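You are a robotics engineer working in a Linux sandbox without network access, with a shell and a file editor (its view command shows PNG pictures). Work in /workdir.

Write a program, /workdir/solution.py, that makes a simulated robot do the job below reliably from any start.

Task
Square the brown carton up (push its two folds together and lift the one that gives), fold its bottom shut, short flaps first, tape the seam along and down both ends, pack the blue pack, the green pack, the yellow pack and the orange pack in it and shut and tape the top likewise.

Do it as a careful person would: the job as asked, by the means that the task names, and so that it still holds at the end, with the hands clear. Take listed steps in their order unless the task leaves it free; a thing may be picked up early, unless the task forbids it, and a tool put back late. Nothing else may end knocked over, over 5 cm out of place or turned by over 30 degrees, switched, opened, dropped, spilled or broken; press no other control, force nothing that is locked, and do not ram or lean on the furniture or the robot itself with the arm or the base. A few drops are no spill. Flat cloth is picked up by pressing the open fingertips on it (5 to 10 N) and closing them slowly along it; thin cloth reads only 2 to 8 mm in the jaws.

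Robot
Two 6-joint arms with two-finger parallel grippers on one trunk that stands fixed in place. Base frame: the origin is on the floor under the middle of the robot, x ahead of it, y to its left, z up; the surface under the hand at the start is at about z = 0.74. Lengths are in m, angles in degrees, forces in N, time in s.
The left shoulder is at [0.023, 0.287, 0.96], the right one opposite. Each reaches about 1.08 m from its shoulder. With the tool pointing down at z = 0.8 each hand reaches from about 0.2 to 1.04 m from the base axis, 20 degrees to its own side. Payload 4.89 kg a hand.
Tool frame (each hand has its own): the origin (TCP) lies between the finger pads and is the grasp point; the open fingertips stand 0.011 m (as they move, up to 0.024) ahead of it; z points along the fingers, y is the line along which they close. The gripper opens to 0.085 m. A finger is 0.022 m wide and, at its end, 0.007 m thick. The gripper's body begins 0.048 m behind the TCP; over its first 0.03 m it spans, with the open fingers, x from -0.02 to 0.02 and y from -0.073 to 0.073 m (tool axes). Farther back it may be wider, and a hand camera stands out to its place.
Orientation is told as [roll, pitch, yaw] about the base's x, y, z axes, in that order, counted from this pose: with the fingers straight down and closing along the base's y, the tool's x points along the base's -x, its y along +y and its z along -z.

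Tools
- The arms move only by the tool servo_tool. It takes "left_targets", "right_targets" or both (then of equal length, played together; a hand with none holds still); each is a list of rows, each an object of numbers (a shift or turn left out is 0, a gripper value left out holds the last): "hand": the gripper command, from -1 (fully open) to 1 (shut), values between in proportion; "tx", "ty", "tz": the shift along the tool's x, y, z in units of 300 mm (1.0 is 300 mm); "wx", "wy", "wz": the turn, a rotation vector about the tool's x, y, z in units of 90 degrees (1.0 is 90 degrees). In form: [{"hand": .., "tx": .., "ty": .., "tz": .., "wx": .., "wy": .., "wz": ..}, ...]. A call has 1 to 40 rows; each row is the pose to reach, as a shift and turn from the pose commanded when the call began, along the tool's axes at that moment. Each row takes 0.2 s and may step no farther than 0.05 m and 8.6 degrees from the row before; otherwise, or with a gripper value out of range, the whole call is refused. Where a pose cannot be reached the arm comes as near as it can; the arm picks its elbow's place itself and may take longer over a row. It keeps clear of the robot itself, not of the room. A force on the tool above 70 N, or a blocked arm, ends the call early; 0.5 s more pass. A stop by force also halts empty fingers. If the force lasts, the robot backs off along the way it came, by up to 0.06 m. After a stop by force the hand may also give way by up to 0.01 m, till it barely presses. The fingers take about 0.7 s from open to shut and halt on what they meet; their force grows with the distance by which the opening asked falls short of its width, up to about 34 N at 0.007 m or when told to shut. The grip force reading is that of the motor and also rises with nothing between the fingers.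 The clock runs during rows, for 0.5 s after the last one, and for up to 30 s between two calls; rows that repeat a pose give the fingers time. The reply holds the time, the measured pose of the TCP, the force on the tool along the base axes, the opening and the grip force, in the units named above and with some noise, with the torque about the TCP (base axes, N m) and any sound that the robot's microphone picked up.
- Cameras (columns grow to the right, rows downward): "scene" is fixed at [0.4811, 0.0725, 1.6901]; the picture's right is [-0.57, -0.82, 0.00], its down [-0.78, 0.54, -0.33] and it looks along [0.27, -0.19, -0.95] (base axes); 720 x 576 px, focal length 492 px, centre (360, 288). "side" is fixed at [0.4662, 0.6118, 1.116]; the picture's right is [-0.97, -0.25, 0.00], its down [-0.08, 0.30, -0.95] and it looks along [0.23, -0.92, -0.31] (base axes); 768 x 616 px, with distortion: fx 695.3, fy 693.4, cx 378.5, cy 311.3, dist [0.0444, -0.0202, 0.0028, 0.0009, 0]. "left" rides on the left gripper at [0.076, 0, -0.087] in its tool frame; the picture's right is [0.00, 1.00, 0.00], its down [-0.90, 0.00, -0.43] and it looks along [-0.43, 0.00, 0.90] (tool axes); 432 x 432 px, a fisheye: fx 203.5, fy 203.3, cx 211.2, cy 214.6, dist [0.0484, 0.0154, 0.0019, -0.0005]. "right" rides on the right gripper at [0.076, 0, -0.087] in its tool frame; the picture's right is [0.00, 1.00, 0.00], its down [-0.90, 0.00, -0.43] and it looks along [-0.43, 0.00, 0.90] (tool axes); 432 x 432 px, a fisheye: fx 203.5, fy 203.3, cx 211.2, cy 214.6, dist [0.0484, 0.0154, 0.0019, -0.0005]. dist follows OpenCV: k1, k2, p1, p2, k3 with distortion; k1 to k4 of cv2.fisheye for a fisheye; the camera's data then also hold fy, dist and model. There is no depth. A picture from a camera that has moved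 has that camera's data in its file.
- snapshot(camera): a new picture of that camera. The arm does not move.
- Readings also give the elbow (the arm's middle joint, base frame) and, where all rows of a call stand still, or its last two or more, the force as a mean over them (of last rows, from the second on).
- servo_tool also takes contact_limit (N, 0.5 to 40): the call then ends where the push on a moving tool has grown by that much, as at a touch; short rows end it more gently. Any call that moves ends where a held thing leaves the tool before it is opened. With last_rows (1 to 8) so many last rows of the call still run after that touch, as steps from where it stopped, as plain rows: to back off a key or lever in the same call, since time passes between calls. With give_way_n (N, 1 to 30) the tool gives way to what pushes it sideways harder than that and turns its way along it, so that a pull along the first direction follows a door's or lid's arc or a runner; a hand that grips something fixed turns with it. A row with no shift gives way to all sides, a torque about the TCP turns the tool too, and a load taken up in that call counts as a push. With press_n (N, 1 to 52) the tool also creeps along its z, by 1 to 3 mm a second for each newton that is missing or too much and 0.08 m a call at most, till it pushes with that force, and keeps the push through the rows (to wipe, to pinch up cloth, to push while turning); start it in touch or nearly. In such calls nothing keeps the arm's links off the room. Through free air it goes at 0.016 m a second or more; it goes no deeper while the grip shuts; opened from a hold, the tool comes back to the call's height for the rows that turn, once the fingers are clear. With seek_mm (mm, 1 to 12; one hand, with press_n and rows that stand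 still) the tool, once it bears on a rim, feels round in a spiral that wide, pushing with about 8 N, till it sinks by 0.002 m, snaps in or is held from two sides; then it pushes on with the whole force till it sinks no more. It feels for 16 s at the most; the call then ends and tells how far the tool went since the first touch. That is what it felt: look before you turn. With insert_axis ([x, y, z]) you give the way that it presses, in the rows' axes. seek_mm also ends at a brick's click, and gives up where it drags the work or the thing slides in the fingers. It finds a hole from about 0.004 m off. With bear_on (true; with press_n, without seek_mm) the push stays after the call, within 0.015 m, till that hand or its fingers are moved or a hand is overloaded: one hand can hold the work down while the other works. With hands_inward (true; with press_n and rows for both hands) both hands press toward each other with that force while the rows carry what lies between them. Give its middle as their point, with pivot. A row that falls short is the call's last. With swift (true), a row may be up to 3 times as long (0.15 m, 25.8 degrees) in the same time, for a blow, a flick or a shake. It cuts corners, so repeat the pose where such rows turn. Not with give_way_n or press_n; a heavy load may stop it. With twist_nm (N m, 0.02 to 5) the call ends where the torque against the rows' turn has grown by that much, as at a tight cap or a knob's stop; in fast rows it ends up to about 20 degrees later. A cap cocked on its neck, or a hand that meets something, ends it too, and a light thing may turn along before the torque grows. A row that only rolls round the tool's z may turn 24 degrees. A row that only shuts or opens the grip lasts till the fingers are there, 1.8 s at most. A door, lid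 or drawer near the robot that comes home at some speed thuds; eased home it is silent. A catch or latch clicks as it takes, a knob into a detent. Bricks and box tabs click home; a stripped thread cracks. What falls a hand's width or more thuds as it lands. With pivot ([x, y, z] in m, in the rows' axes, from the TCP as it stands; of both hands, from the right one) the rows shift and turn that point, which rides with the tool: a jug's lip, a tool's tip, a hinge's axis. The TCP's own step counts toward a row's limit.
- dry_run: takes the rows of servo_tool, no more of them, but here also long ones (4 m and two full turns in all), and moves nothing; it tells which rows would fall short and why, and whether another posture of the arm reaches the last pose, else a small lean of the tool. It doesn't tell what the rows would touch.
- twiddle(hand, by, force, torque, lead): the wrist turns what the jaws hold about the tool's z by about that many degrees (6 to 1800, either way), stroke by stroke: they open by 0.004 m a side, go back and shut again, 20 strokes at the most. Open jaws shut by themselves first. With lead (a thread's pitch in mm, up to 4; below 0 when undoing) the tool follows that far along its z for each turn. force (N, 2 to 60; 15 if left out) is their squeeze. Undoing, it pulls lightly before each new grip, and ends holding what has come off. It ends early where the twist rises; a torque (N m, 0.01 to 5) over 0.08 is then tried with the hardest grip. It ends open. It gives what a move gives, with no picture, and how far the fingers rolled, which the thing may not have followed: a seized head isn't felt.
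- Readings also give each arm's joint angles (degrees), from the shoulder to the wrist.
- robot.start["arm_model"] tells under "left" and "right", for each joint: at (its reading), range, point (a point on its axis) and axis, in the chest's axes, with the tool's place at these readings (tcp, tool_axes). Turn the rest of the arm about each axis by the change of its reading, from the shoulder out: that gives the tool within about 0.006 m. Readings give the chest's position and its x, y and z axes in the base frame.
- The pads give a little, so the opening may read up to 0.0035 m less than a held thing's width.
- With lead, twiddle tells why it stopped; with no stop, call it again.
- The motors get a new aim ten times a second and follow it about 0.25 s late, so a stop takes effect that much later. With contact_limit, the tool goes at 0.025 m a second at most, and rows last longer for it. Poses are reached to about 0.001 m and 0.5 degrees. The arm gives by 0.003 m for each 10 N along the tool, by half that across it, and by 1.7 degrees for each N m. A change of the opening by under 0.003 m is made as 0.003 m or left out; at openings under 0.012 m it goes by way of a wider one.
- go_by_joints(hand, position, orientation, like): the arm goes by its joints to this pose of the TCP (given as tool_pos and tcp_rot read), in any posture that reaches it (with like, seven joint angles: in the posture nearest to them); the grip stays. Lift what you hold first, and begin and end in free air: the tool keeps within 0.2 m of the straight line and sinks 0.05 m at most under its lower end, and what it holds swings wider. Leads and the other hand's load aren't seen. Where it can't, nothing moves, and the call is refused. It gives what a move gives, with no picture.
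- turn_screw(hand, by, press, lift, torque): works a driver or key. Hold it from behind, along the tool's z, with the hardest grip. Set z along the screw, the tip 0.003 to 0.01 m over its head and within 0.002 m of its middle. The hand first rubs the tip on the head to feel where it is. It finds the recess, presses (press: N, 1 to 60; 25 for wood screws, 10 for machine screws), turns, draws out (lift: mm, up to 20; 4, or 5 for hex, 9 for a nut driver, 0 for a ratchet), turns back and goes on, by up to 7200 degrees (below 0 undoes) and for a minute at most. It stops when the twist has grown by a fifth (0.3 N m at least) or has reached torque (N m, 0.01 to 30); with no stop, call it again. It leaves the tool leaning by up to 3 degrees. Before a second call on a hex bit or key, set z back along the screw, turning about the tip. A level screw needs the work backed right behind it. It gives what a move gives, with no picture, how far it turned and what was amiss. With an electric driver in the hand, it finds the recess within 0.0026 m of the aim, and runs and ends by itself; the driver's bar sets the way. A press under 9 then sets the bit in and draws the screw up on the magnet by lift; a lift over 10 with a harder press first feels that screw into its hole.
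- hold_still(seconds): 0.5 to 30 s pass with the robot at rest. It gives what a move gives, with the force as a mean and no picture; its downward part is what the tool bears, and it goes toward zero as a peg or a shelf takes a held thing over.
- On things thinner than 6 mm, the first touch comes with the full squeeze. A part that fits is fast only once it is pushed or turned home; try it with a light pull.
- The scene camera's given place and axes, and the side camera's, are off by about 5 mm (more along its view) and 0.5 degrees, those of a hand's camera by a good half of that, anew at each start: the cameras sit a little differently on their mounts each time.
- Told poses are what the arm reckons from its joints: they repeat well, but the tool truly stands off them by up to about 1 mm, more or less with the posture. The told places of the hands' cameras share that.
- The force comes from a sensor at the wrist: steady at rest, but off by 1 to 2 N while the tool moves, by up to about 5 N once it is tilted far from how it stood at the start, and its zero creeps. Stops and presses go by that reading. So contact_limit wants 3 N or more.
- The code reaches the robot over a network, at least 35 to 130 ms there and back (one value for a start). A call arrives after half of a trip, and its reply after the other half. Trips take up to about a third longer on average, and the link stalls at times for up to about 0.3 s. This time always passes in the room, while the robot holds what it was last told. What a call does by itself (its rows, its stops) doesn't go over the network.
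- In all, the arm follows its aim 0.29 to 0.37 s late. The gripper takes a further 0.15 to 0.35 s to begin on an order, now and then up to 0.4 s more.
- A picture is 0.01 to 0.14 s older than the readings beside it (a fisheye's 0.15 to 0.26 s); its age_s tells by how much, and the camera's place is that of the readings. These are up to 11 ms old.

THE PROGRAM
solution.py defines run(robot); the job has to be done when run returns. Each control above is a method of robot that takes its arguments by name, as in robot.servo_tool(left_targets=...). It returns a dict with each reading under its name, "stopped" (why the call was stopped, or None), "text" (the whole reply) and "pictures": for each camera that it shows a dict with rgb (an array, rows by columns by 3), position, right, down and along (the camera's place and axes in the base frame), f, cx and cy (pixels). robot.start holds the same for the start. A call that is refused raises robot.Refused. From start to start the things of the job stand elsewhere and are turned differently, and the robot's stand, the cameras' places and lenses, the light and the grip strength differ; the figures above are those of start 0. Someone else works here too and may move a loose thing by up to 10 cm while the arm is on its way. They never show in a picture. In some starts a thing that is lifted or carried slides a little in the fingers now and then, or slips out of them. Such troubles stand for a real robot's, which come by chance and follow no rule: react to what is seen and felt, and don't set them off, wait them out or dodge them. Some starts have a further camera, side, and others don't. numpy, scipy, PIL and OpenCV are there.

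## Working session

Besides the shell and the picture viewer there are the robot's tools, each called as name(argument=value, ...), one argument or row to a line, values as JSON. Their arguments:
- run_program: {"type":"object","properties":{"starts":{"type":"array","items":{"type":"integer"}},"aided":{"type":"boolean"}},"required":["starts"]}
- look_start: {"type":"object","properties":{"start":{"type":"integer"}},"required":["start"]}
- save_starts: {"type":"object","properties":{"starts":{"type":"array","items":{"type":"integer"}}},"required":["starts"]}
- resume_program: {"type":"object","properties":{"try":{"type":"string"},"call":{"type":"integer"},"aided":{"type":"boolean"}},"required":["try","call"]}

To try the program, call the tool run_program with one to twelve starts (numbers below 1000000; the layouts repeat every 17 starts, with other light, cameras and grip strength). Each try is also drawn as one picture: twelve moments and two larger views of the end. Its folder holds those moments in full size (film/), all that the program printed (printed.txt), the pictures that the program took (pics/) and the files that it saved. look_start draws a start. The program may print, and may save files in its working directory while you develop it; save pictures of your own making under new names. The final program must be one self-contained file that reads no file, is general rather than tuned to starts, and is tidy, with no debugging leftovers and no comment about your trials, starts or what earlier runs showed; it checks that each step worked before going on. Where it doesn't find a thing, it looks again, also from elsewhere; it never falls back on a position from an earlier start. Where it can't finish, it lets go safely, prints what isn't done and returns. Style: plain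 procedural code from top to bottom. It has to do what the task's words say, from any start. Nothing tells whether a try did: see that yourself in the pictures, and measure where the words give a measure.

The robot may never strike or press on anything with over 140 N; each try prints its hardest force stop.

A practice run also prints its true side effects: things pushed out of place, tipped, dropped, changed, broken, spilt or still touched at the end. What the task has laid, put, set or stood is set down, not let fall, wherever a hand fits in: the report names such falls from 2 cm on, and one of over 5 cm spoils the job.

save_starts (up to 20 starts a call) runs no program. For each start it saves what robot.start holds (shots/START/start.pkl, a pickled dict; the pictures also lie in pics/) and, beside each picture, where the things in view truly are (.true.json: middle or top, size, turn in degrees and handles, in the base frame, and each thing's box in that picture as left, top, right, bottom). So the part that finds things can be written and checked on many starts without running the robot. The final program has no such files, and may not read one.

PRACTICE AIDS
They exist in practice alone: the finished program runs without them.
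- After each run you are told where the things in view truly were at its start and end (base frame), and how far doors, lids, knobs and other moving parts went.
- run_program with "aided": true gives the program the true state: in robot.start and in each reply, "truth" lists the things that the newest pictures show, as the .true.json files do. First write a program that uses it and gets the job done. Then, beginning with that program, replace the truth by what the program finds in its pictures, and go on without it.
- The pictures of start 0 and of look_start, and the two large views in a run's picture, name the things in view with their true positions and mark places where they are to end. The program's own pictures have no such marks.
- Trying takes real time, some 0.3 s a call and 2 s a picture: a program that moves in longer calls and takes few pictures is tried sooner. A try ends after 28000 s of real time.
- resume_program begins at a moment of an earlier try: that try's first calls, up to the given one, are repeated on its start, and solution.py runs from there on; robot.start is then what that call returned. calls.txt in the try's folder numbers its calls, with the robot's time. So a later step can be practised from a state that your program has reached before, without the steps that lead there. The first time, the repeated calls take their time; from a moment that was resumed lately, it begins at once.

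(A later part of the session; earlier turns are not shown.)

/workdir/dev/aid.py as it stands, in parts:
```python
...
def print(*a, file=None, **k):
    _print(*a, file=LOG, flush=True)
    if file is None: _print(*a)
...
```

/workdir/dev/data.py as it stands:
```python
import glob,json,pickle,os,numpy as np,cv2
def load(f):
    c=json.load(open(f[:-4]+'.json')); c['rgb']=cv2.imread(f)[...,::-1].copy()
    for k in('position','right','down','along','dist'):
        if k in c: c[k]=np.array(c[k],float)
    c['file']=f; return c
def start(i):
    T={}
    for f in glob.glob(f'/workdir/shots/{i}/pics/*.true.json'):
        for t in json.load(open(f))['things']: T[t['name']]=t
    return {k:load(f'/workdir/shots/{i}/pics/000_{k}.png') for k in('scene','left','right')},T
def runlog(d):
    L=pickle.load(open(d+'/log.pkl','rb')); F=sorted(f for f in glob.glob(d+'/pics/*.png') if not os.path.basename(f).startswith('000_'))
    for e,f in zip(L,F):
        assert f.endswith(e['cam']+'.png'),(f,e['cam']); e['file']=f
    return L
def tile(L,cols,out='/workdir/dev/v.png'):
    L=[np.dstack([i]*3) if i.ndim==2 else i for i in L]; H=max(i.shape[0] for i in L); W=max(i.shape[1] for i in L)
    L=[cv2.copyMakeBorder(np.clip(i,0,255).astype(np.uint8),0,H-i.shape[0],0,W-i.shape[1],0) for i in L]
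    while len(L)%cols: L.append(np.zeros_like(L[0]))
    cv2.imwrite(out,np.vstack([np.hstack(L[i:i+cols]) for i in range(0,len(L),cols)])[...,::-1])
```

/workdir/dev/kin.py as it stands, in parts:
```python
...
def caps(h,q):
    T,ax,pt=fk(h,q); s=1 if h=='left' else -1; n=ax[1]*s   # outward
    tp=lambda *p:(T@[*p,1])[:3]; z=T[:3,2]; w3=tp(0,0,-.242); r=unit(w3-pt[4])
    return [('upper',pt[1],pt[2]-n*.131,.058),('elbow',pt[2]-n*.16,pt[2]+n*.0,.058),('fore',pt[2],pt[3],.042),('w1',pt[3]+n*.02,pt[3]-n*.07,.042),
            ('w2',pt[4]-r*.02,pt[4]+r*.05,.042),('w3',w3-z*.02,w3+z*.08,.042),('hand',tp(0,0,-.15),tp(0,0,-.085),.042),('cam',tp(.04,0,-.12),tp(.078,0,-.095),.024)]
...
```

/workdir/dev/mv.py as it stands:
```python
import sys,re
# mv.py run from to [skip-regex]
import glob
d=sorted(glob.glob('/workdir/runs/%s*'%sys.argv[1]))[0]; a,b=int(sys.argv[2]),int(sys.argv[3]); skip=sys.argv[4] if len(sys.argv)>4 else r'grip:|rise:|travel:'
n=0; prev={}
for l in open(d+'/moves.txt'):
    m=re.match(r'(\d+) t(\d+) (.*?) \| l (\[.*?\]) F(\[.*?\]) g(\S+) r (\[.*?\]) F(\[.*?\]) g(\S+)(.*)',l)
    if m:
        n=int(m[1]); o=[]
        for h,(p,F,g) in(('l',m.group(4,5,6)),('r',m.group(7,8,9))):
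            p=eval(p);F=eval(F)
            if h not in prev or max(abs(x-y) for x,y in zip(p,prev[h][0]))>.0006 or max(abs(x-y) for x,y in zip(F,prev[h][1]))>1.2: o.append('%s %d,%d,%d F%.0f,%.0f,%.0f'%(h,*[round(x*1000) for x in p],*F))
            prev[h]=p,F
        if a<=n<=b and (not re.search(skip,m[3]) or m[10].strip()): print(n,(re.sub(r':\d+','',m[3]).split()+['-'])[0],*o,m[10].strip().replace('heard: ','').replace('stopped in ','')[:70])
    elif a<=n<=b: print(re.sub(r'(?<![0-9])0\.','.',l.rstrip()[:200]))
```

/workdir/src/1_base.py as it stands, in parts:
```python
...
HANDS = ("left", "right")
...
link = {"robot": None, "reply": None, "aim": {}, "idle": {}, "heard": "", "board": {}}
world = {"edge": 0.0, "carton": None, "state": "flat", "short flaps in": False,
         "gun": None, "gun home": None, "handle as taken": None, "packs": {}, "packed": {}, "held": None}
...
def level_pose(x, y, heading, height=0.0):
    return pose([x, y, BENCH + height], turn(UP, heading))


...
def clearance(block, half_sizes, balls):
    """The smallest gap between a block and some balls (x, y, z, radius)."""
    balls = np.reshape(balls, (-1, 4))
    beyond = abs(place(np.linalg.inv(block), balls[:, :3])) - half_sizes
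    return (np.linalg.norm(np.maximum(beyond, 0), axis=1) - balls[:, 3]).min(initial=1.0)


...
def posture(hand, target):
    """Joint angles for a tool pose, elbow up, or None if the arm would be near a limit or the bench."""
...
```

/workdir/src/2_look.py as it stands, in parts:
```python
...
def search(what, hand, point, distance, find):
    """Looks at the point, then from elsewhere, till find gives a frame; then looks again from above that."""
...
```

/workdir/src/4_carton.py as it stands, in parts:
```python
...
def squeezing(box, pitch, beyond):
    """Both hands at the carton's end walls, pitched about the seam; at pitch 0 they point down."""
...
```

run_program(
  starts=[1,4,5,8,11,12],
  aided=true,
)

```text
start 1: the program ran to its end; ended at 1164 s after 511 calls; force stops 0; side effects: none; picture: runs/042_start1/film.png
truly, at the start (base frame, m): brown carton middle [0.769, -0.147, 0.742], turned -72.0 degrees; blue pack middle [0.76, 0.042, 0.757], turned -166.0 degrees; brown carton inside top [0.729, -0.16, 0.818], turned -72.0 degrees; green pack middle [0.863, 0.034, 0.755], turned 162.0 degrees; yellow pack middle [0.898, 0.149, 0.753], turned 161.0 degrees; orange pack middle [0.761, 0.16, 0.754], turned 49.0 degrees; brown carton back bottom flap middle [0.735, -0.316, 0.751], turned to 0.0 degrees (shut 90.0, open 0.0); brown carton right bottom flap middle [0.748, -0.343, 0.744], turned to -0.0 degrees (shut 90.0, open 0.0); brown carton front bottom flap middle [0.687, -0.174, 0.742], turned to 0.0 degrees (shut 90.0, open 0.0); brown carton left bottom flap middle [0.681, -0.144, 0.748], turned to 0.0 degrees (shut 90.0, open 0.0); brown carton back wall middle [0.816, -0.289, 0.751], turned to 178.0 degrees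 (shut 90.0, open 0.0); brown carton left wall middle [0.76, -0.118, 0.748], turned to 2.0 degrees (shut 90.0, open 0.0); brown carton left top flap middle [0.838, -0.092, 0.748], turned to 0.0 degrees (shut 90.0, open 0.0); brown carton right wall middle [0.826, -0.318, 0.744], turned to 2.0 degrees (shut 90.0, open 0.0); brown carton front top flap middle [0.851, -0.119, 0.742], turned to 0.0 degrees (shut 90.0, open 0.0)
truly, at the end (base frame, m): brown carton middle [0.824, -0.133, 0.79], turned -47.0 degrees; blue pack middle [0.732, -0.157, 0.764], turned -45.0 degrees; brown carton inside top [0.769, -0.186, 0.748], turned -47.0 degrees; green pack middle [0.804, -0.229, 0.762], turned 135.0 degrees; yellow pack middle [0.803, -0.227, 0.79], turned 135.0 degrees; orange pack middle [0.731, -0.154, 0.795], turned 135.0 degrees
truly, parts that move: brown carton back bottom flap turns from 90 (shut) to 0 (open) degrees: 0 at the start, 0 to 90.4 on the way, 90 at the end; brown carton right bottom flap turns from 90 (shut) to 0 (open) degrees: -0 at the start, -0 to 94.1 on the way, 89.7 at the end; brown carton front bottom flap turns from 90 (shut) to 0 (open) degrees: 0 at the start, -1 to 90.3 on the way, 89.9 at the end; brown carton left bottom flap turns from 90 (shut) to 0 (open) degrees: 0 at the start, 0 to 93.6 on the way, 89.7 at the end; brown carton back wall turns from 90 (shut) to 0 (open) degrees: 178 at the start, 45 to 178 on the way, 92.2 at the end; brown carton left wall turns from 90 (shut) to 0 (open) degrees: 2 at the start, 2 to 135.1 on the way, 87.8 at the end; brown carton left top flap turns from 90 (shut) to 0 (open) degrees: 0 at the start, 0 to 93.2 on the way, 89.8 at the end; brown carton right wall turns from 90 (shut) to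 0 (open) degrees: 2 at the start, 2 to 135.1 on the way, 87.8 at the end
Trying to pack the yellow pack: the yellow pack is not between the fingers.
Trying to pack the orange pack: the orange pack has slipped out of the fingers.
Trying to pack the orange pack: the orange pack has slipped out of the fingers.
The carton is packed, shut and taped.

start 4: the program ran to its end; ended at 1069 s after 487 calls; force stops 0; side effects: none; picture: runs/042_start4/film.png
truly, at the start (base frame, m): blue pack middle [0.705, 0.086, 0.757], turned -6.0 degrees; brown carton inside top [0.812, -0.112, 0.818], turned -84.0 degrees; green pack middle [0.814, 0.116, 0.755], turned -61.0 degrees; yellow pack middle [0.924, 0.195, 0.753], turned -68.0 degrees; orange pack middle [0.722, 0.224, 0.754], turned -47.0 degrees; brown carton right bottom flap middle [0.79, -0.296, 0.744], turned to -0.0 degrees (shut 90.0, open 0.0); brown carton back bottom flap middle [0.783, -0.266, 0.751], turned to 0.0 degrees (shut 90.0, open 0.0); brown carton right wall middle [0.872, -0.288, 0.744], turned to 2.0 degrees (shut 90.0, open 0.0); brown carton back wall middle [0.869, -0.257, 0.751], turned to 178.0 degrees (shut 90.0, open 0.0); red tape gun middle [0.903, -0.473, 0.769], turned 7.0 degrees; brown carton right top flap middle [0.954, -0.279, 0.744], turned to -0.0 degrees (shut 90.0, open 0.0); brown carton back top flap middle [0.955, -0.249, 0.751], turned to 0.0 degrees (shut 90.0, open 0.0); brown carton front bottom flap middle [0.768, -0.117, 0.742], turned to 0.0 degrees (shut 90.0, open 0.0); brown carton left bottom flap middle [0.769, -0.087, 0.748], turned to 0.0 degrees (shut 90.0, open 0.0); brown carton left wall middle [0.851, -0.078, 0.748], turned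 to 2.0 degrees (shut 90.0, open 0.0); yellow lead middle [0.788, -0.71, 0.743]
truly, at the end (base frame, m): brown carton middle [0.821, -0.079, 0.79], turned -45.0 degrees; blue pack middle [0.734, -0.101, 0.764], turned 135.0 degrees; brown carton inside top [0.766, -0.133, 0.748], turned -45.0 degrees; green pack middle [0.805, -0.17, 0.762], turned 135.0 degrees; yellow pack middle [0.804, -0.169, 0.79], turned 136.0 degrees; orange pack middle [0.735, -0.101, 0.795], turned 135.0 degrees
truly, parts that move: brown carton right bottom flap turns from 90 (shut) to 0 (open) degrees: -0 at the start, -0 to 94.2 on the way, 89.7 at the end; brown carton back bottom flap turns from 90 (shut) to 0 (open) degrees: 0 at the start, 0 to 90.4 on the way, 90 at the end; brown carton right wall turns from 90 (shut) to 0 (open) degrees: 2 at the start, 2 to 135.1 on the way, 87.5 at the end; brown carton back wall turns from 90 (shut) to 0 (open) degrees: 178 at the start, 45 to 178 on the way, 92.5 at the end; brown carton right top flap turns from 90 (shut) to 0 (open) degrees: -0 at the start, -0 to 92.3 on the way, 89.9 at the end; brown carton back top flap turns from 90 (shut) to 0 (open) degrees: 0 at the start, -1.3 to 90.3 on the way, 90.1 at the end; brown carton front bottom flap turns from 90 (shut) to 0 (open) degrees: 0 at the start, 0 to 90.3 on the way, 90 at the end; brown carton left bottom flap turns from 90 (shut) to 0 (open) degrees: 0 at the start, 0 to 93.6 on the way, 89.7 at the end
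The carton is packed, shut and taped.

start 5: the program ran to its end; ended at 886 s after 412 calls; force stops 0; side effects: none; picture: runs/042_start5/film.png
truly, at the start (base frame, m): brown carton middle [0.726, -0.178, 0.742], turned -70.0 degrees; blue pack middle [0.934, 0.125, 0.757], turned -163.0 degrees; brown carton inside top [0.686, -0.192, 0.818], turned -70.0 degrees; green pack middle [0.799, 0.041, 0.755], turned -58.0 degrees; yellow pack middle [0.83, 0.149, 0.753], turned 53.0 degrees; orange pack middle [0.681, 0.13, 0.754], turned -102.0 degrees; brown carton back bottom flap middle [0.697, -0.348, 0.751], turned to 0.0 degrees (shut 90.0, open 0.0); brown carton front bottom flap middle [0.645, -0.208, 0.742], turned to 0.0 degrees (shut 90.0, open 0.0); brown carton left bottom flap middle [0.638, -0.178, 0.748], turned to 0.0 degrees (shut 90.0, open 0.0); brown carton right bottom flap middle [0.711, -0.375, 0.744], turned to -0.0 degrees (shut 90.0, open 0.0); brown carton back wall middle [0.778, -0.318, 0.751], turned to 178.0 degrees (shut 90.0, open 0.0); brown carton left wall middle [0.715, -0.149, 0.748], turned to 2.0 degrees (shut 90.0, open 0.0); brown carton right wall middle [0.788, -0.347, 0.744], turned to 2.0 degrees (shut 90.0, open 0.0); brown carton back top flap middle [0.859, -0.288, 0.751], turned to 0.0 degrees (shut 90.0, open 0.0); brown carton left top flap middle [0.793, -0.121, 0.748], turned to 0.0 degrees (shut 90.0, open 0.0); brown carton front top flap middle [0.807, -0.148, 0.742], turned to 0.0 degrees (shut 90.0, open 0.0)
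truly, at the end (base frame, m): brown carton middle [0.769, -0.065, 0.79], turned -45.0 degrees; blue pack middle [0.679, -0.085, 0.764], turned -45.0 degrees; brown carton inside top [0.715, -0.119, 0.748], turned -45.0 degrees; green pack middle [0.752, -0.159, 0.762], turned -45.0 degrees; yellow pack middle [0.755, -0.161, 0.79], turned -45.0 degrees; orange pack middle [0.683, -0.088, 0.795], turned 135.0 degrees
truly, parts that move: brown carton back bottom flap turns from 90 (shut) to 0 (open) degrees: 0 at the start, 0 to 90.4 on the way, 90 at the end; brown carton front bottom flap turns from 90 (shut) to 0 (open) degrees: 0 at the start, 0 to 90.3 on the way, 90 at the end; brown carton left bottom flap turns from 90 (shut) to 0 (open) degrees: 0 at the start, 0 to 93.7 on the way, 89.7 at the end; brown carton right bottom flap turns from 90 (shut) to 0 (open) degrees: -0 at the start, -0 to 94.2 on the way, 89.7 at the end; brown carton back wall turns from 90 (shut) to 0 (open) degrees: 178 at the start, 45 to 178 on the way, 92.1 at the end; brown carton left wall turns from 90 (shut) to 0 (open) degrees: 2 at the start, 2 to 135.1 on the way, 87.9 at the end; brown carton right wall turns from 90 (shut) to 0 (open) degrees: 2 at the start, 2 to 135.1 on the way, 87.9 at the end; brown carton back top flap turns from 90 (shut) to 0 (open) degrees: 0 at the start, -0.7 to 90.3 on the way, 90 at the end
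The carton is packed, shut and taped.

start 8: the program ran to its end; ended at 907 s after 430 calls; force stops 0; side effects: none; picture: runs/042_start8/film.png
truly, at the start (base frame, m): brown carton middle [0.712, -0.146, 0.742], turned -68.0 degrees; blue pack middle [0.622, 0.172, 0.757], turned -162.0 degrees; brown carton inside top [0.673, -0.161, 0.818], turned -68.0 degrees; green pack middle [0.869, 0.078, 0.755], turned -129.0 degrees; yellow pack middle [0.765, 0.087, 0.753], turned -147.0 degrees; orange pack middle [0.78, 0.195, 0.754], turned -38.0 degrees; brown carton front bottom flap middle [0.632, -0.178, 0.742], turned to 0.0 degrees (shut 90.0, open 0.0); brown carton left bottom flap middle [0.624, -0.149, 0.748], turned to 0.0 degrees (shut 90.0, open 0.0); brown carton back bottom flap middle [0.688, -0.317, 0.751], turned to 0.0 degrees (shut 90.0, open 0.0); brown carton right bottom flap middle [0.703, -0.343, 0.744], turned to -0.0 degrees (shut 90.0, open 0.0); brown carton left wall middle [0.7, -0.118, 0.748], turned to 2.0 degrees (shut 90.0, open 0.0); brown carton back wall middle [0.768, -0.284, 0.751], turned to 178.0 degrees (shut 90.0, open 0.0); brown carton right wall middle [0.78, -0.312, 0.744], turned to 2.0 degrees (shut 90.0, open 0.0); brown carton left top flap middle [0.777, -0.087, 0.748], turned to 0.0 degrees (shut 90.0, open 0.0); brown carton front top flap middle [0.792, -0.113, 0.742], turned to 0.0 degrees (shut 90.0, open 0.0); brown carton back top flap middle [0.848, -0.252, 0.751], turned to 0.0 degrees (shut 90.0, open 0.0)
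truly, at the end (base frame, m): brown carton middle [0.763, -0.043, 0.79], turned -45.0 degrees; blue pack middle [0.681, -0.064, 0.764], turned -45.0 degrees; brown carton inside top [0.709, -0.097, 0.748], turned -45.0 degrees; green pack middle [0.754, -0.139, 0.762], turned 135.0 degrees; yellow pack middle [0.749, -0.134, 0.79], turned -46.0 degrees; orange pack middle [0.681, -0.064, 0.795], turned 134.0 degrees
truly, parts that move: brown carton front bottom flap turns from 90 (shut) to 0 (open) degrees: 0 at the start, 0 to 90.3 on the way, 90 at the end; brown carton left bottom flap turns from 90 (shut) to 0 (open) degrees: 0 at the start, 0 to 95.1 on the way, 89.7 at the end; brown carton back bottom flap turns from 90 (shut) to 0 (open) degrees: 0 at the start, 0 to 90.4 on the way, 90 at the end; brown carton right bottom flap turns from 90 (shut) to 0 (open) degrees: -0 at the start, -0 to 96 on the way, 89.7 at the end; brown carton left wall turns from 90 (shut) to 0 (open) degrees: 2 at the start, 2 to 135.1 on the way, 87.5 at the end; brown carton back wall turns from 90 (shut) to 0 (open) degrees: 178 at the start, 44.9 to 178 on the way, 92.5 at the end; brown carton right wall turns from 90 (shut) to 0 (open) degrees: 2 at the start, 2 to 135.1 on the way, 87.5 at the end; brown carton left top flap turns from 90 (shut) to 0 (open) degrees: 0 at the start, 0 to 92.6 on the way, 89.9 at the end
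The carton is packed, shut and taped.

start 11: the program ran to its end; ended at 263 s after 100 calls; force stops 0; side effects: none; picture: runs/042_start11/film.png
truly, at the start (base frame, m): brown carton middle [0.769, -0.21, 0.742], turned -101.0 degrees; blue pack middle [0.629, -0.029, 0.757], turned -148.0 degrees; brown carton inside top [0.728, -0.202, 0.818], turned -101.0 degrees; green pack middle [0.636, 0.111, 0.755], turned -91.0 degrees; yellow pack middle [0.835, 0.087, 0.753], turned -82.0 degrees; orange pack middle [0.77, -0.042, 0.754], turned -166.0 degrees; brown carton back bottom flap middle [0.656, -0.341, 0.751], turned to 0.0 degrees (shut 90.0, open 0.0); brown carton right bottom flap middle [0.654, -0.372, 0.744], turned to -0.0 degrees (shut 90.0, open 0.0); brown carton back wall middle [0.741, -0.357, 0.751], turned to 178.0 degrees (shut 90.0, open 0.0); brown carton front bottom flap middle [0.684, -0.194, 0.742], turned to 0.0 degrees (shut 90.0, open 0.0); brown carton left bottom flap middle [0.694, -0.165, 0.748], turned to 0.0 degrees (shut 90.0, open 0.0); brown carton back top flap middle [0.826, -0.374, 0.751], turned to 0.0 degrees (shut 90.0, open 0.0); brown carton left wall middle [0.775, -0.181, 0.748], turned to 2.0 degrees (shut 90.0, open 0.0); red tape gun middle [0.812, -0.602, 0.769], turned 8.0 degrees; brown carton front top flap middle [0.854, -0.226, 0.742], turned to 0.0 degrees (shut 90.0, open 0.0); brown carton left top flap middle [0.856, -0.196, 0.748], turned to 0.0 degrees (shut 90.0, open 0.0)
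truly, at the end (base frame, m): brown carton middle [0.623, -0.176, 0.742], turned -90.0 degrees; blue pack middle [0.654, 0.032, 0.757], turned -145.0 degrees; brown carton inside top [0.581, -0.176, 0.818], turned -90.0 degrees; green pack middle [0.636, 0.111, 0.755], turned -91.0 degrees; yellow pack middle [0.835, 0.087, 0.753], turned -82.0 degrees; orange pack middle [0.77, -0.042, 0.754], turned -166.0 degrees; brown carton back bottom flap middle [0.536, -0.323, 0.774], turned to 0.0 degrees (shut 90.0, open 0.0); brown carton right bottom flap middle [0.54, -0.354, 0.756], turned to -0.0 degrees (shut 90.0, open 0.0); brown carton back wall middle [0.622, -0.323, 0.774], turned to 168.9 degrees (shut 90.0, open 0.0)
truly, parts that move: brown carton back bottom flap turns from 90 (shut) to 0 (open) degrees: 0 at the start, 0 to 0 on the way, 0 at the end; brown carton right bottom flap turns from 90 (shut) to 0 (open) degrees: -0 at the start, -0 to -0 on the way, -0 at the end; brown carton back wall turns from 90 (shut) to 0 (open) degrees: 178 at the start, 89.7 to 178 on the way, 168.9 at the end; brown carton front bottom flap turns from 90 (shut) to 0 (open) degrees: 0 at the start, 0 to 0.2 on the way, 0.2 at the end; brown carton left bottom flap turns from 90 (shut) to 0 (open) degrees: 0 at the start, 0 to 0 on the way, 0 at the end; brown carton back top flap turns from 90 (shut) to 0 (open) degrees: 0 at the start, 0 to 0 on the way, 0 at the end; brown carton left wall turns from 90 (shut) to 0 (open) degrees: 2 at the start, 2 to 90.3 on the way, 11.1 at the end; brown carton front top flap turns from 90 (shut) to 0 (open) degrees: 0 at the start, 0 to 0.1 on the way, 0.1 at the end
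Trying to stand it bottom up: stopped in row 5 (left hand): the arm was blocked (forearm on something outside); the commanded pose is now the measured one.
Trying to stand it bottom up: stopped in row 3 (left hand): the arm was blocked (forearm on something outside); the commanded pose is now the measured one.
Trying to stand it bottom up: stopped in row 38 (left hand): the arm was blocked (forearm on something outside); the commanded pose is now the measured one.
Trying to stand it bottom up: stopped in row 38 (left hand): the arm was blocked (forearm on something outside); the commanded pose is now the measured one.
Trying to stand it bottom up: stopped in row 38 (left hand): the arm was blocked (forearm on something outside); the commanded pose is now the measured one.
Not done: stand it bottom up; shut and tape its bottom; lay it on its side; stand it upright; set it ready for packing; pack the blue pack; pack the green pack; pack the yellow pack; pack the orange pack; shut and tape its top; take the hands clear.

start 12: the program ran to its end; ended at 889 s after 410 calls; force stops 0; side effects: none; picture: runs/042_start12/film.png
truly, at the start (base frame, m): brown carton middle [0.741, -0.242, 0.742], turned -88.0 degrees; blue pack middle [0.645, -0.05, 0.757], turned 126.0 degrees; brown carton inside top [0.699, -0.243, 0.818], turned -88.0 degrees; green pack middle [0.749, -0.062, 0.755], turned 92.0 degrees; yellow pack middle [0.87, -0.078, 0.753], turned -127.0 degrees; orange pack middle [0.8, 0.068, 0.754], turned -160.0 degrees; brown carton back bottom flap middle [0.66, -0.394, 0.751], turned to 0.0 degrees (shut 90.0, open 0.0); brown carton front bottom flap middle [0.654, -0.245, 0.742], turned to 0.0 degrees (shut 90.0,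 open 0.0); brown carton right bottom flap middle [0.664, -0.424, 0.744], turned to -0.0 degrees (shut 90.0, open 0.0); brown carton left bottom flap middle [0.657, -0.214, 0.748], turned to 0.0 degrees (shut 90.0, open 0.0); brown carton back wall middle [0.746, -0.391, 0.751], turned to 178.0 degrees (shut 90.0, open 0.0); brown carton right wall middle [0.747, -0.422, 0.744], turned to 2.0 degrees (shut 90.0, open 0.0); brown carton left wall middle [0.74, -0.212, 0.748], turned to 2.0 degrees (shut 90.0, open 0.0); brown carton back top flap middle [0.832, -0.389, 0.751], turned to 0.0 degrees (shut 90.0, open 0.0); brown carton right top flap middle [0.829, -0.419, 0.744], turned to -0.0 degrees (shut 90.0, open 0.0); brown carton left top flap middle [0.822, -0.209, 0.748], turned to 0.0 degrees (shut 90.0, open 0.0)
truly, at the end (base frame, m): brown carton middle [0.764, -0.216, 0.79], turned -46.0 degrees; blue pack middle [0.674, -0.234, 0.764], turned -46.0 degrees; brown carton inside top [0.709, -0.269, 0.748], turned -46.0 degrees; green pack middle [0.743, -0.307, 0.762], turned 134.0 degrees; yellow pack middle [0.745, -0.308, 0.79], turned 134.0 degrees; orange pack middle [0.674, -0.234, 0.795], turned -46.0 degrees; brown carton back top flap middle [0.684, -0.299, 0.838], turned to 90.0 degrees (shut 90.0, open 0.0); brown carton back wall middle [0.657, -0.326, 0.79], turned to 91.6 degrees (shut 90.0, open 0.0)
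truly, parts that move: brown carton back bottom flap turns from 90 (shut) to 0 (open) degrees: 0 at the start, 0 to 90.5 on the way, 90 at the end; brown carton front bottom flap turns from 90 (shut) to 0 (open) degrees: 0 at the start, 0 to 90.3 on the way, 90 at the end; brown carton right bottom flap turns from 90 (shut) to 0 (open) degrees: -0 at the start, -0 to 94.2 on the way, 89.7 at the end; brown carton left bottom flap turns from 90 (shut) to 0 (open) degrees: 0 at the start, 0 to 94 on the way, 89.7 at the end; brown carton back wall turns from 90 (shut) to 0 (open) degrees: 178 at the start, 45 to 178 on the way, 91.6 at the end; brown carton right wall turns from 90 (shut) to 0 (open) degrees: 2 at the start, 2 to 135.1 on the way, 88.4 at the end; brown carton left wall turns from 90 (shut) to 0 (open) degrees: 2 at the start, 2 to 135.1 on the way, 88.4 at the end; brown carton back top flap turns from 90 (shut) to 0 (open) degrees: 0 at the start, -0.8 to 90.3 on the way, 90 at the end
The carton is packed, shut and taped.
```

```bash
cd /workdir; python3 dev/mv.py 042_start11 0 66 | cut -c1-200
```

```text
== 0 draw the hands back
1 withdraw l 546,129,1056 F0,-1,-1 r 559,-389,1010 F0,0,0 
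2 withdraw 
3 withdraw r 559,-389,1045 F0,0,-0 
4 withdraw r 559,-389,1050 F-1,-0,0 
== 5 find the things on the bench
   >> 9 carton flat .64 [ .7545 -.2848] -101.9 | moved 32.5 -14.7 h-11.9 | err -.2 -1.1 h-.9 slots 1.00 {}
   >> 11 gun (array([ .8073, -.6042]), 9) -4.7 -2.2 h1.1
   >> 13 gun (array([ .8097, -.6035]), 9) -2.3 -1.5 h.6
   >> 16 blue .90 [ .6301 -.0302  .757 ]  1.1 -1.2 h.4 ([.629, -.029, .757], 0)
   >> 16 green .92 [.6374 .1092 .755 ]  1.4 -1.8 h.2 ([.636, .111, .755], 0)
   >> 16 yellow .89 [.8345 .0851 .753 ]  -.5 -1.9 h-.8 ([.835, .087, .753], 0)
   >> 16 orange .92 [ .7699 -.0433  .754 ]  -.1 -1.3 h.2 ([.77, -.042, .754], 0)
   >> 18 blue .91 [ .628  -.0324  .757 ]  -1.0 -3.4 h-.1 ([.629, -.029, .757], 0)
   >> 18 green .93 [.6352 .1079 .755 ]  -.8 -3.1 h.1 ([.636, .111, .755], 0)
   >> 18 yellow .86 [.8335 .0841 .753 ]  -1.5 -2.9 h-.5 ([.835, .087, .753], 0)
   >> 18 orange .85 [ .7679 -.045   .754 ]  -2.1 -3.0 h.7 ([.77, -.042, .754], 0)
== 19 square the carton up
   >> 21 carton flat .68 [ .7548 -.2863] -102.2 | moved .3 -1.5 h-.3 | err .1 -2.6 h-1.2 slots 1.00 {}
   >> 21 carton tube .38 [ .7815 -.294 ] -101.3 | moved 27.0 -9.2 h.6 | err 28.3 -15.6 h8.8  {}
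24 come_down l 757,-148,790 F1,-0,-1 r 713,-372,790 F-1,-1,1 
25 slide_flat l 757,-147,778 F0,-0,-0 r 713,-372,778 F-1,-1,1 
26 bear l 757,-147,776 F-0,0,1 
27 bear l 757,-147,775 F-0,1,5 
28 bear 
29 bear l 757,-147,775 F-1,1,7 
30 bear r 713,-372,778 F-1,-1,6 
31 bear r 713,-372,778 F-2,-1,9 
32 slide_flat l 577,-196,775 F4,2,8 r 584,-425,778 F5,0,11 
   >> 35 carton flat .72 [ .6232 -.3237] -89.5 | moved 6.2 6.2 h.5 | err -1.1 -3.8 h-.5 slots 1.00 {}
   >> 35 carton tube .42 [ .6488 -.3245] -89.3 | moved 31.7 5.5 h.7 | err 27.0 -9.1 h9.2  {}
38 come_down l 614,-121,795 F0,-0,-0 r 627,-525,792 F0,-0,0 
39 push_folds l 613,-121,766 F0,-1,0 r 626,-525,761 F0,-0,-0 
40 push_folds l 615,-129,766 F-0,25,4 r 626,-509,763 F-0,-27,-0 
41 push_folds l 614,-186,767 F0,5,-2 r 625,-424,910 F-1,-2,4 
42 push_folds l 612,32,988 F-0,-1,-1 r 625,-423,909 F0,-0,3 
43 push_folds r 623,-296,853 F0,1,0 
44 push_folds r 624,-412,912 F0,2,0 
45 push_folds r 624,-412,942 F0,2,-0 
   >> 48 carton tube .46 [ .6374 -.3055] -89.6 | moved 14.2 8.3 h-.2 | err 15.5 -21.7 h2.7  {}
   >> 48 carton flat .56 [ .6052 -.3005] -91.2 | moved -18.0 13.3 h-1.8 | err -17.8 -2.5 h-1.2 slots .00 {}
== 48 stand it bottom up
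   >> 50 carton tube .48 [ .6394 -.3115] -91.5 | moved 2.0 -6.0 h-1.8 | err 17.5 -27.7 h.9  {}
   >> 50 carton standing .20 [ .7129 -.2833] -85.6 | moved 75.5 22.2 h4.0 | err 91.0 .6 h6.7  {}
53 carry l 631,-163,824 F1,0,-1 r 624,-462,822 F-1,-4,2 
54 carry l 618,-174,822 F1,0,-1 r 625,-451,821 F-1,-3,2 row 5 (left hand): the arm was blocked (forearm on something outside);
Trying to stand it bottom up: stopped in row 5 (left hand): the arm was blocked (forearm on something outside); the commanded pose is now the measured one.
55 withdraw l 596,-161,837 F0,0,-2 
56 withdraw l 597,-161,1050 F0,-0,-2 
57 withdraw r 603,-462,836 F-1,-3,1 
58 withdraw r 604,-462,1050 F-2,-3,1 
   >> 61 carton tube .43 [ .6479 -.2848] -90.6 | moved 8.5 26.7 h.8 | err 26.2 -26.9 h-3.3  {}
   >> 61 carton standing .25 [ .7129 -.2818] -86.7 | moved 73.5 29.8 h4.8 | err 91.2 -23.9 h.6  {}
64 carry l 637,-136,822 F0,-1,-1 r 637,-433,820 F-2,-4,2 
65 carry l 636,-140,820 F1,-0,-1 r 637,-430,820 F-2,-3,2 row 3 (left hand): the arm was blocked (forearm on something outside);
Trying to stand it bottom up: stopped in row 3 (left hand): the arm was blocked (forearm on something outside); the commanded pose is now the measured one.
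66 withdraw l 617,-125,834 F1,-1,-2 
```

View /workdir/runs/042_start11/film.png

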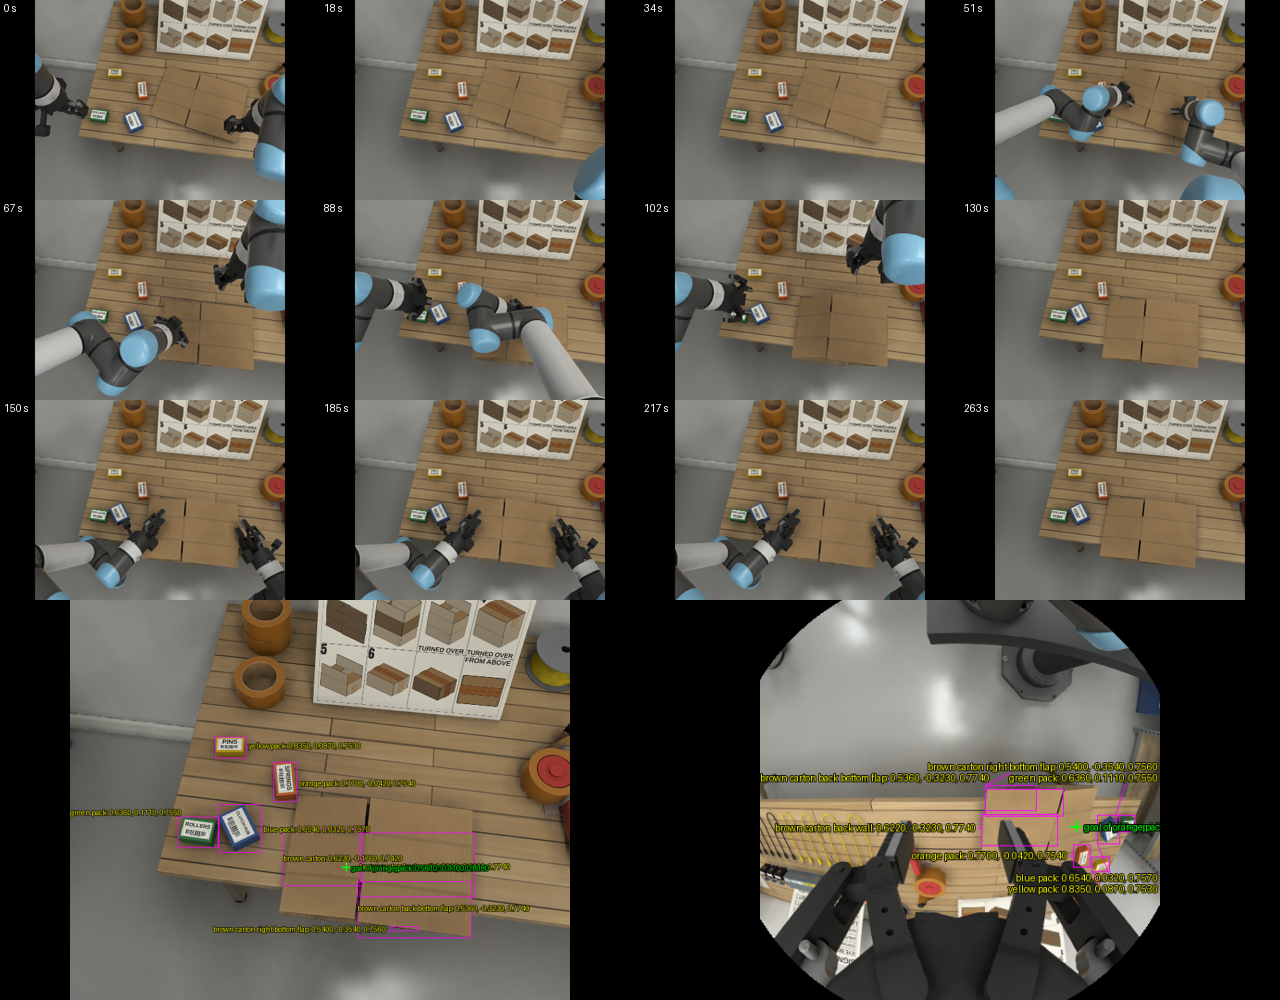

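```bash
cd /workdir && for d in runs/028_* runs/042_*; do echo -n "$(basename $d): "; grep -E "push_folds" $d/moves.txt | grep -v "come_down\|grip:\|rise:" | python3 -c "
import sys,re
o=[]
for l in sys.stdin:
    m=re.search(r'l (\[.*?\]) F(\[.*?\]) g\S+ r (\[.*?\]) F(\[.*?\])',l); a,fa,b,fb=map(eval,m.groups()); o.append('z%d %.1f,%.1f,%.1f'%(b[2]*1000,*fb))
print(' | '.join(o[1:6]), end=' ')"; grep -A8 "push_folds" $d/moves.txt | grep "carton tube" | tail -1 | cut -c1-105 | sed 's/.*carton//'; done
```

```text
028_start1: z763 -0.2,-22.9,-0.3 | z912 -0.6,-4.8,7.3 | z911 0.4,-4.3,4.8 | z863 -1.8,-14.4,25.6 | z912 0.0,-2.6,-1.7  tube 0.60 [ 0.7197 -0.2387] -90.6 | moved -1.5 0.8 h0.0 | err 1.7 -2.3 h-0.8  {'right wal
028_start2: z763 -6.1,-26.4,2.1 | z911 -1.2,-3.9,6.4 | z910 -0.7,-1.9,3.9 | z863 -4.6,-14.4,32.0 | z912 -0.1,-0.4,0.3  tube 0.64 [ 0.6293 -0.1989] -99.4 | moved -0.5 -0.5 h0.1 | err 2.2 0.8 h0.1  {'right wall
028_start7: z762 0.1,-25.1,0.6 | z911 -0.8,-3.2,6.5 | z911 0.4,-2.6,4.8 | z864 -1.4,-12.7,27.0 | z912 0.9,-0.2,-0.5  tube 0.63 [ 0.7658 -0.243 ] -90.0 | moved 0.5 -0.8 h0.1 | err 2.2 -1.9 h0.2  {'right wall
028_start9: z762 -0.6,-25.3,0.7 | z911 0.7,-3.4,7.5 | z910 0.3,-2.1,5.3 | z863 -1.9,-17.8,35.4 | z912 0.6,-0.8,0.5  tube 0.63 [ 0.6025 -0.213 ] -90.4 | moved 0.0 0.3 h-0.2 | err -0.2 -2.6 h0.4  {'right wal
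042_start1: z763 -1.0,-24.5,-0.4 | z912 -0.1,-5.4,8.0 | z911 -0.7,-4.3,3.5 | z864 0.3,-16.4,27.8 | z912 0.0,-2.8,-0.7  tube 0.54 [ 0.7212 -0.2447] -91.0 | moved -1.3 0.0 h-0.1 | err 2.2 -1.8 h-0.6  {'right wa
042_start11: z763 -0.2,-27.2,-0.2 | z910 -0.8,-1.7,4.2 | z909 0.4,-0.1,3.1 | z853 0.2,1.3,0.0 | z912 0.5,2.0,0.0  tube 0.48 [ 0.6394 -0.3115] -91.5 | moved 2.0 -6.0 h-1.8 | err 17.5 -27.7 h0.9  {}
042_start12: z764 1.0,-29.4,0.0 | z912 0.2,-3.7,8.2 | z910 0.7,-2.0,3.3 | z864 -1.8,-15.7,30.3 | z912 0.9,0.3,-0.5  tube 0.65 [ 0.6074 -0.3358] -87.8 | moved -1.2 -0.5 h0.2 | err -3.2 0.5 h0.3  {'right wal
042_start4: z762 1.1,-24.6,-0.4 | z911 -0.4,-4.4,5.3 | z910 -0.1,-2.5,3.0 | z864 -4.1,-15.3,29.0 | z911 -1.4,-0.8,-1.4  tube 0.67 [ 0.714  -0.2005] -89.7 | moved -1.0 -0.8 h0.2 | err -0.8 -0.3 h-0.0  {'right w
042_start5: z763 -0.2,-26.2,-0.2 | z912 -0.9,-2.0,7.3 | z911 0.3,-1.3,3.9 | z864 -1.7,-14.4,30.7 | z912 0.6,0.6,-1.4  tube 0.65 [ 0.6677 -0.196 ] -89.8 | moved -2.0 0.3 h-0.1 | err -0.6 -3.1 h0.3  {'right wa
042_start8: z763 -0.6,-28.2,0.5 | z912 -0.2,-2.9,7.0 | z911 0.9,-2.2,3.8 | z864 -2.4,-15.4,31.6 | z912 0.4,-0.4,-1.8  tube 0.63 [ 0.6196 -0.1628] -88.9 | moved -1.8 -1.0 h-0.1 | err 4.1 -0.8 h0.2  {'right wa
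```

```bash
cd /workdir && cat dev/all.sh; sed -n 1,60p dev/kin.py | cut -c1-220; head -c 600 runs/042_start11/calls.txt; cat dev/vis.py | head -30 | cut -c1-200
```

```text
cd /workdir/dev; (python3 fake2.py 0 1 2 3 4 5 6 7 8 > /tmp/a.txt &  python3 fake2.py 9 10 11 12 13 14 15 16 > /tmp/b.txt; wait); cat /tmp/a.txt /tmp/b.txt | sed 's/0\.\([0-9]\)/.\1/g'
from L import *
import pickle
ST=pickle.load(open('/workdir/shots/0/start.pkl','rb')); AM=ST['arm_model']; CH=np.array([0,0,.96])
J=[0,1,3,4,5,6]
def fk(h,q):
    m=AM[h]; T=np.eye(4); F=[]; ax=[]; pt=[]
    for k,j in enumerate(J):
        a=unit(m['axis'][j]); p=np.array(m['point'][j])+CH
        ax.append(T[:3,:3]@a); pt.append(T[:3,:3]@p+T[:3,3])
        R=Rot.from_rotvec(a*np.radians(q[k]-m['at'][j])).as_matrix(); T=T@pose(p-R@p,R)
    U,_,V=np.linalg.svd(np.array(m['tool_axes']).T)
    return T@pose(np.array(m['tcp'])+CH,U@V),np.array(ax),np.array(pt)
def ik(h,T,q):
    q=np.array(q,float); lim=np.array([AM[h]['range'][j] for j in J])
    for it in range(30):
        A,ax,pt=fk(h,q); e=np.r_[T[:3,3]-A[:3,3],.3*Rot.from_matrix(T[:3,:3]@A[:3,:3].T).as_rotvec()]
        if np.linalg.norm(e)<2e-4: break
        Jm=np.vstack([np.cross(ax,A[:3,3]-pt).T,.3*ax.T])
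        dq=np.degrees(Jm.T@np.linalg.solve(Jm@Jm.T+1e-5*np.eye(6),e)); dq*=min(1,15/abs(dq).max())
        q=np.clip(q+dq,lim[:,0],lim[:,1])
    return q,np.linalg.norm(e)
def caps(h,q):
    T,ax,pt=fk(h,q); s=1 if h=='left' else -1; n=ax[1]*s   # outward
    tp=lambda *p:(T@[*p,1])[:3]; z=T[:3,2]; w3=tp(0,0,-.242); r=unit(w3-pt[4])
    return [('upper',pt[1],pt[2]-n*.131,.058),('elbow',pt[2]-n*.16,pt[2]+n*.0,.058),('fore',pt[2],pt[3],.042),('w1',pt[3]+n*.02,pt[3]-n*.07,.042),
            ('w2',pt[4]-r*.02,pt[4]+r*.05,.042),('w3',w3-z*.02,w3+z*.08,.042),('hand',tp(0,0,-.15),tp(0,0,-.085),.042),('cam',tp(.04,0,-.12),tp(.078,0,-.095),.024)]
def segd(a,b,c,d):
    t=np.linspace(0,1,12)[:,None]; return np.linalg.norm((a+t*(b-a))[:,None]-(c+t*(d-c))[None],axis=-1).min()
def armgap(ql,qr):
    return min((segd(a,b,c,d)-r-s,n,m) for n,a,b,r in caps('left',ql) for m,c,d,s in caps('right',qr))
def selfgap(h,q):
    C=caps(h,q); return min((segd(a,b,c,d)-r-s,n,m) for n,a,b,r in C[:3] for m,c,d,s in C[5:])
def q0(h,st=ST): return np.array(st[h+'_joint angles'])[J]
def follow(h,q,poses):
    A=fk(h,q)[0]; out=[]
    for B in poses:
        d,a=dist(A,B); n=int(max(d/.04,a/8))+1; w=0; jump=0
        for k in range(n):
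            q2,e=ik(h,interp(A,B,(k+1)/n),q); w=max(w,e); jump=max(jump,abs(q2-q).max()); q=q2
        out.append((q,w,jump)); A=B
    return out
1 1.4 s servo_tool
2 2.3 s servo_tool
3 3.7 s servo_tool
4 4.6 s servo_tool
5 7.8 s servo_tool
6 11.6 s servo_tool
7 11.6 s snapshot
8 12.9 s servo_tool
9 13.0 s snapshot
10 16.3 s servo_tool
11 16.4 s snapshot
12 17.9 s servo_tool
13 17.9 s snapshot
14 21.6 s servo_tool
15 26.4 s servo_tool
16 26.4 s snapshot
17 28.8 s servo_tool
18 28.8 s snapshot
19 34.1 s servo_tool
20 37.9 s servo_tool
21 37.9 s snapshot
22 40.8 s servo_tool
23 46.0 s servo_tool
24 47.8 s servo_tool
25 49.1 s servo_tool
26 50.1 s servo_tool
27 51.0 s servo_tool
28 52.0 s servo_tool
29 52.9 s servo_tool
30 53.8 s servo_tooimport sys,time; sys.path.insert(0,'/workdir/dev')
from data import *
for f in ('1_base','2_look','3_see'): exec(compile(open(f'/workdir/src/{f}.py').read(),f,'exec'))
src=open('/workdir/dev/aid.py').read(); exec(src[src.index('def true_carton'):])
np.set_printoptions(precision=1,suppress=True,linewidth=170)
EDGES = [0.544, 0.638, 0.56, 0.61, 0.64, 0.592, 0.602, 0.70, 0.556, 0.51, 0.70, 0.55, 0.55, 0.552, 0.58, 0.596, 0.608]
def err(F,G,mod=360):
    if F is None: return '   none        '
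    d=(F-G)[:2,3]*1000; return '%5.1f %5.1f %5.1f'%(*d,(heading_of(F)-heading_of(G)+mod/2)%mod-mod/2)
from L import project as proj
PAL=np.array([(90,90,90),(190,160,120),(160,90,20),(255,0,0),(120,220,255),(0,0,255),(0,170,0),(255,140,0),(255,140,0),(255,255,0),(255,255,0)],np.uint8)
def draw_block(im,p,F,spans,h,col,k=1):
    for e in BLOCK_EDGES:
        P=(e+(e==0)*np.linspace(-1,1,9)[:,None])@spans.T@F[:3,:3].T+[F[0,3],F[1,3],BENCH+h]
        cv2.polylines(im,[np.round((proj(p,P)+.5)*k-.5).astype(np.int32)],False,col,1)
    return im
def warm(p): return np.dstack([np.clip(110+p['warmth']*600,0,255).astype(np.uint8)]*3).copy()
```

```bash
cd /workdir && cat > dev/k1.py <<'EOF'
import sys,pickle; sys.path.insert(0,'/workdir/dev')
import kin
for f in ('1_base','4_carton'): exec(compile(open(f'/workdir/src/{f}.py').read(),f,'exec'))
np.set_printoptions(precision=3,suppress=True)
class R: start=pickle.load(open('/workdir/shots/11/start.pkl','rb'))
link['robot']=R
def gaps(q,h,edge):
    B=level_pose(edge+1,0,0,-1); H=np.array([1,9,1])
    return {n:round(1000*clearance(B,H,np.column_stack([np.linspace(a,b,30),np.full(30,r)]))) for n,a,b,r in kin.caps(h,q) if n in('fore','w1','w2')}
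for edge,x,y,hd in ((.55,.6394,-.3115,-91.5),(.55,.6479,-.2848,-90.6),(.55,.6074,-.3358,-87.8),(.55,.622,-.31,-90),(.55,.63,-.31,-90),(.55,.63,-.2,-90),(.51,.6025,-.213,-90.4),(.7,.7658,-.243,-90),(.638,.7212,-.2447,-91)):
    world['edge']=edge+.002; box=level_pose(x,y,hd,.0785)
    for pitch in (-70,-62):
      o=[]
      for h in HANDS:
        for b in (.022,-.004):
          T=squeezing(box,pitch,b)[h]; world['edge']=-9+20; q=posture(h,T); world['edge']=edge+.002
          o.append((h[0],posture(h,T) is not None,gaps(q,h,edge)))
      print(edge,x,y,pitch,o[0],o[1][1:],o[3])
EOF
python3 dev/k1.py
```

```text
0.55 0.6394 -0.3115 -70 ('l', True, {'fore': 40, 'w1': 32, 'w2': 103}) (True, {'fore': 38, 'w1': 30, 'w2': 103}) ('r', True, {'fore': 227, 'w1': 185, 'w2': 148})
0.55 0.6394 -0.3115 -62 ('l', True, {'fore': 64, 'w1': 59, 'w2': 113}) (True, {'fore': 63, 'w1': 57, 'w2': 113}) ('r', True, {'fore': 239, 'w1': 201, 'w2': 167})
0.55 0.6479 -0.2848 -70 ('l', True, {'fore': 41, 'w1': 33, 'w2': 100}) (True, {'fore': 38, 'w1': 30, 'w2': 99}) ('r', True, {'fore': 206, 'w1': 168, 'w2': 135})
0.55 0.6479 -0.2848 -62 ('l', True, {'fore': 65, 'w1': 59, 'w2': 111}) (True, {'fore': 63, 'w1': 57, 'w2': 110}) ('r', True, {'fore': 219, 'w1': 184, 'w2': 156})
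0.55 0.6074 -0.3358 -70 ('l', True, {'fore': 70, 'w1': 59, 'w2': 149}) (True, {'fore': 67, 'w1': 55, 'w2': 147}) ('r', True, {'fore': 268, 'w1': 221, 'w2': 172})
0.55 0.6074 -0.3358 -62 ('l', True, {'fore': 88, 'w1': 79, 'w2': 156}) (True, {'fore': 85, 'w1': 76, 'w2': 155}) ('r', True, {'fore': 276, 'w1': 234, 'w2': 188})
0.55 0.622 -0.31 -70 ('l', True, {'fore': 56, 'w1': 46, 'w2': 126}) (True, {'fore': 53, 'w1': 43, 'w2': 125}) ('r', True, {'fore': 245, 'w1': 201, 'w2': 160})
0.55 0.622 -0.31 -62 ('l', True, {'fore': 77, 'w1': 69, 'w2': 135}) (True, {'fore': 74, 'w1': 66, 'w2': 134}) ('r', True, {'fore': 256, 'w1': 216, 'w2': 177})
0.55 0.63 -0.31 -70 ('l', True, {'fore': 51, 'w1': 41, 'w2': 118}) (True, {'fore': 48, 'w1': 38, 'w2': 118}) ('r', True, {'fore': 235, 'w1': 192, 'w2': 153})
0.55 0.63 -0.31 -62 ('l', True, {'fore': 72, 'w1': 65, 'w2': 128}) (True, {'fore': 70, 'w1': 63, 'w2': 127}) ('r', True, {'fore': 247, 'w1': 208, 'w2': 171})
0.55 0.63 -0.2 -70 ('l', True, {'fore': 68, 'w1': 60, 'w2': 121}) (True, {'fore': 63, 'w1': 55, 'w2': 121}) ('r', True, {'fore': 195, 'w1': 166, 'w2': 142})
0.55 0.63 -0.2 -62 ('l', True, {'fore': 87, 'w1': 81, 'w2': 132}) (True, {'fore': 83, 'w1': 76, 'w2': 131}) ('r', True, {'fore': 207, 'w1': 181, 'w2': 160})
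0.51 0.6025 -0.213 -70 ('l', True, {'fore': 51, 'w1': 43, 'w2': 107}) (True, {'fore': 47, 'w1': 39, 'w2': 106}) ('r', True, {'fore': 195, 'w1': 162, 'w2': 135})
0.51 0.6025 -0.213 -62 ('l', True, {'fore': 73, 'w1': 67, 'w2': 118}) (True, {'fore': 70, 'w1': 64, 'w2': 117}) ('r', True, {'fore': 208, 'w1': 178, 'w2': 154})
0.7 0.7658 -0.243 -70 ('l', True, {'fore': 85, 'w1': 77, 'w2': 136}) (True, {'fore': 81, 'w1': 73, 'w2': 135}) ('r', True, {'fore': 202, 'w1': 176, 'w2': 153})
0.7 0.7658 -0.243 -62 ('l', True, {'fore': 102, 'w1': 95, 'w2': 146}) (True, {'fore': 98, 'w1': 91, 'w2': 145}) ('r', True, {'fore': 215, 'w1': 191, 'w2': 170})
0.638 0.7212 -0.2447 -70 ('l', True, {'fore': 63, 'w1': 55, 'w2': 114}) (True, {'fore': 59, 'w1': 51, 'w2': 114}) ('r', True, {'fore': 194, 'w1': 166, 'w2': 142})
0.638 0.7212 -0.2447 -62 ('l', True, {'fore': 83, 'w1': 77, 'w2': 125}) (True, {'fore': 80, 'w1': 73, 'w2': 125}) ('r', True, {'fore': 208, 'w1': 181, 'w2': 160})
```

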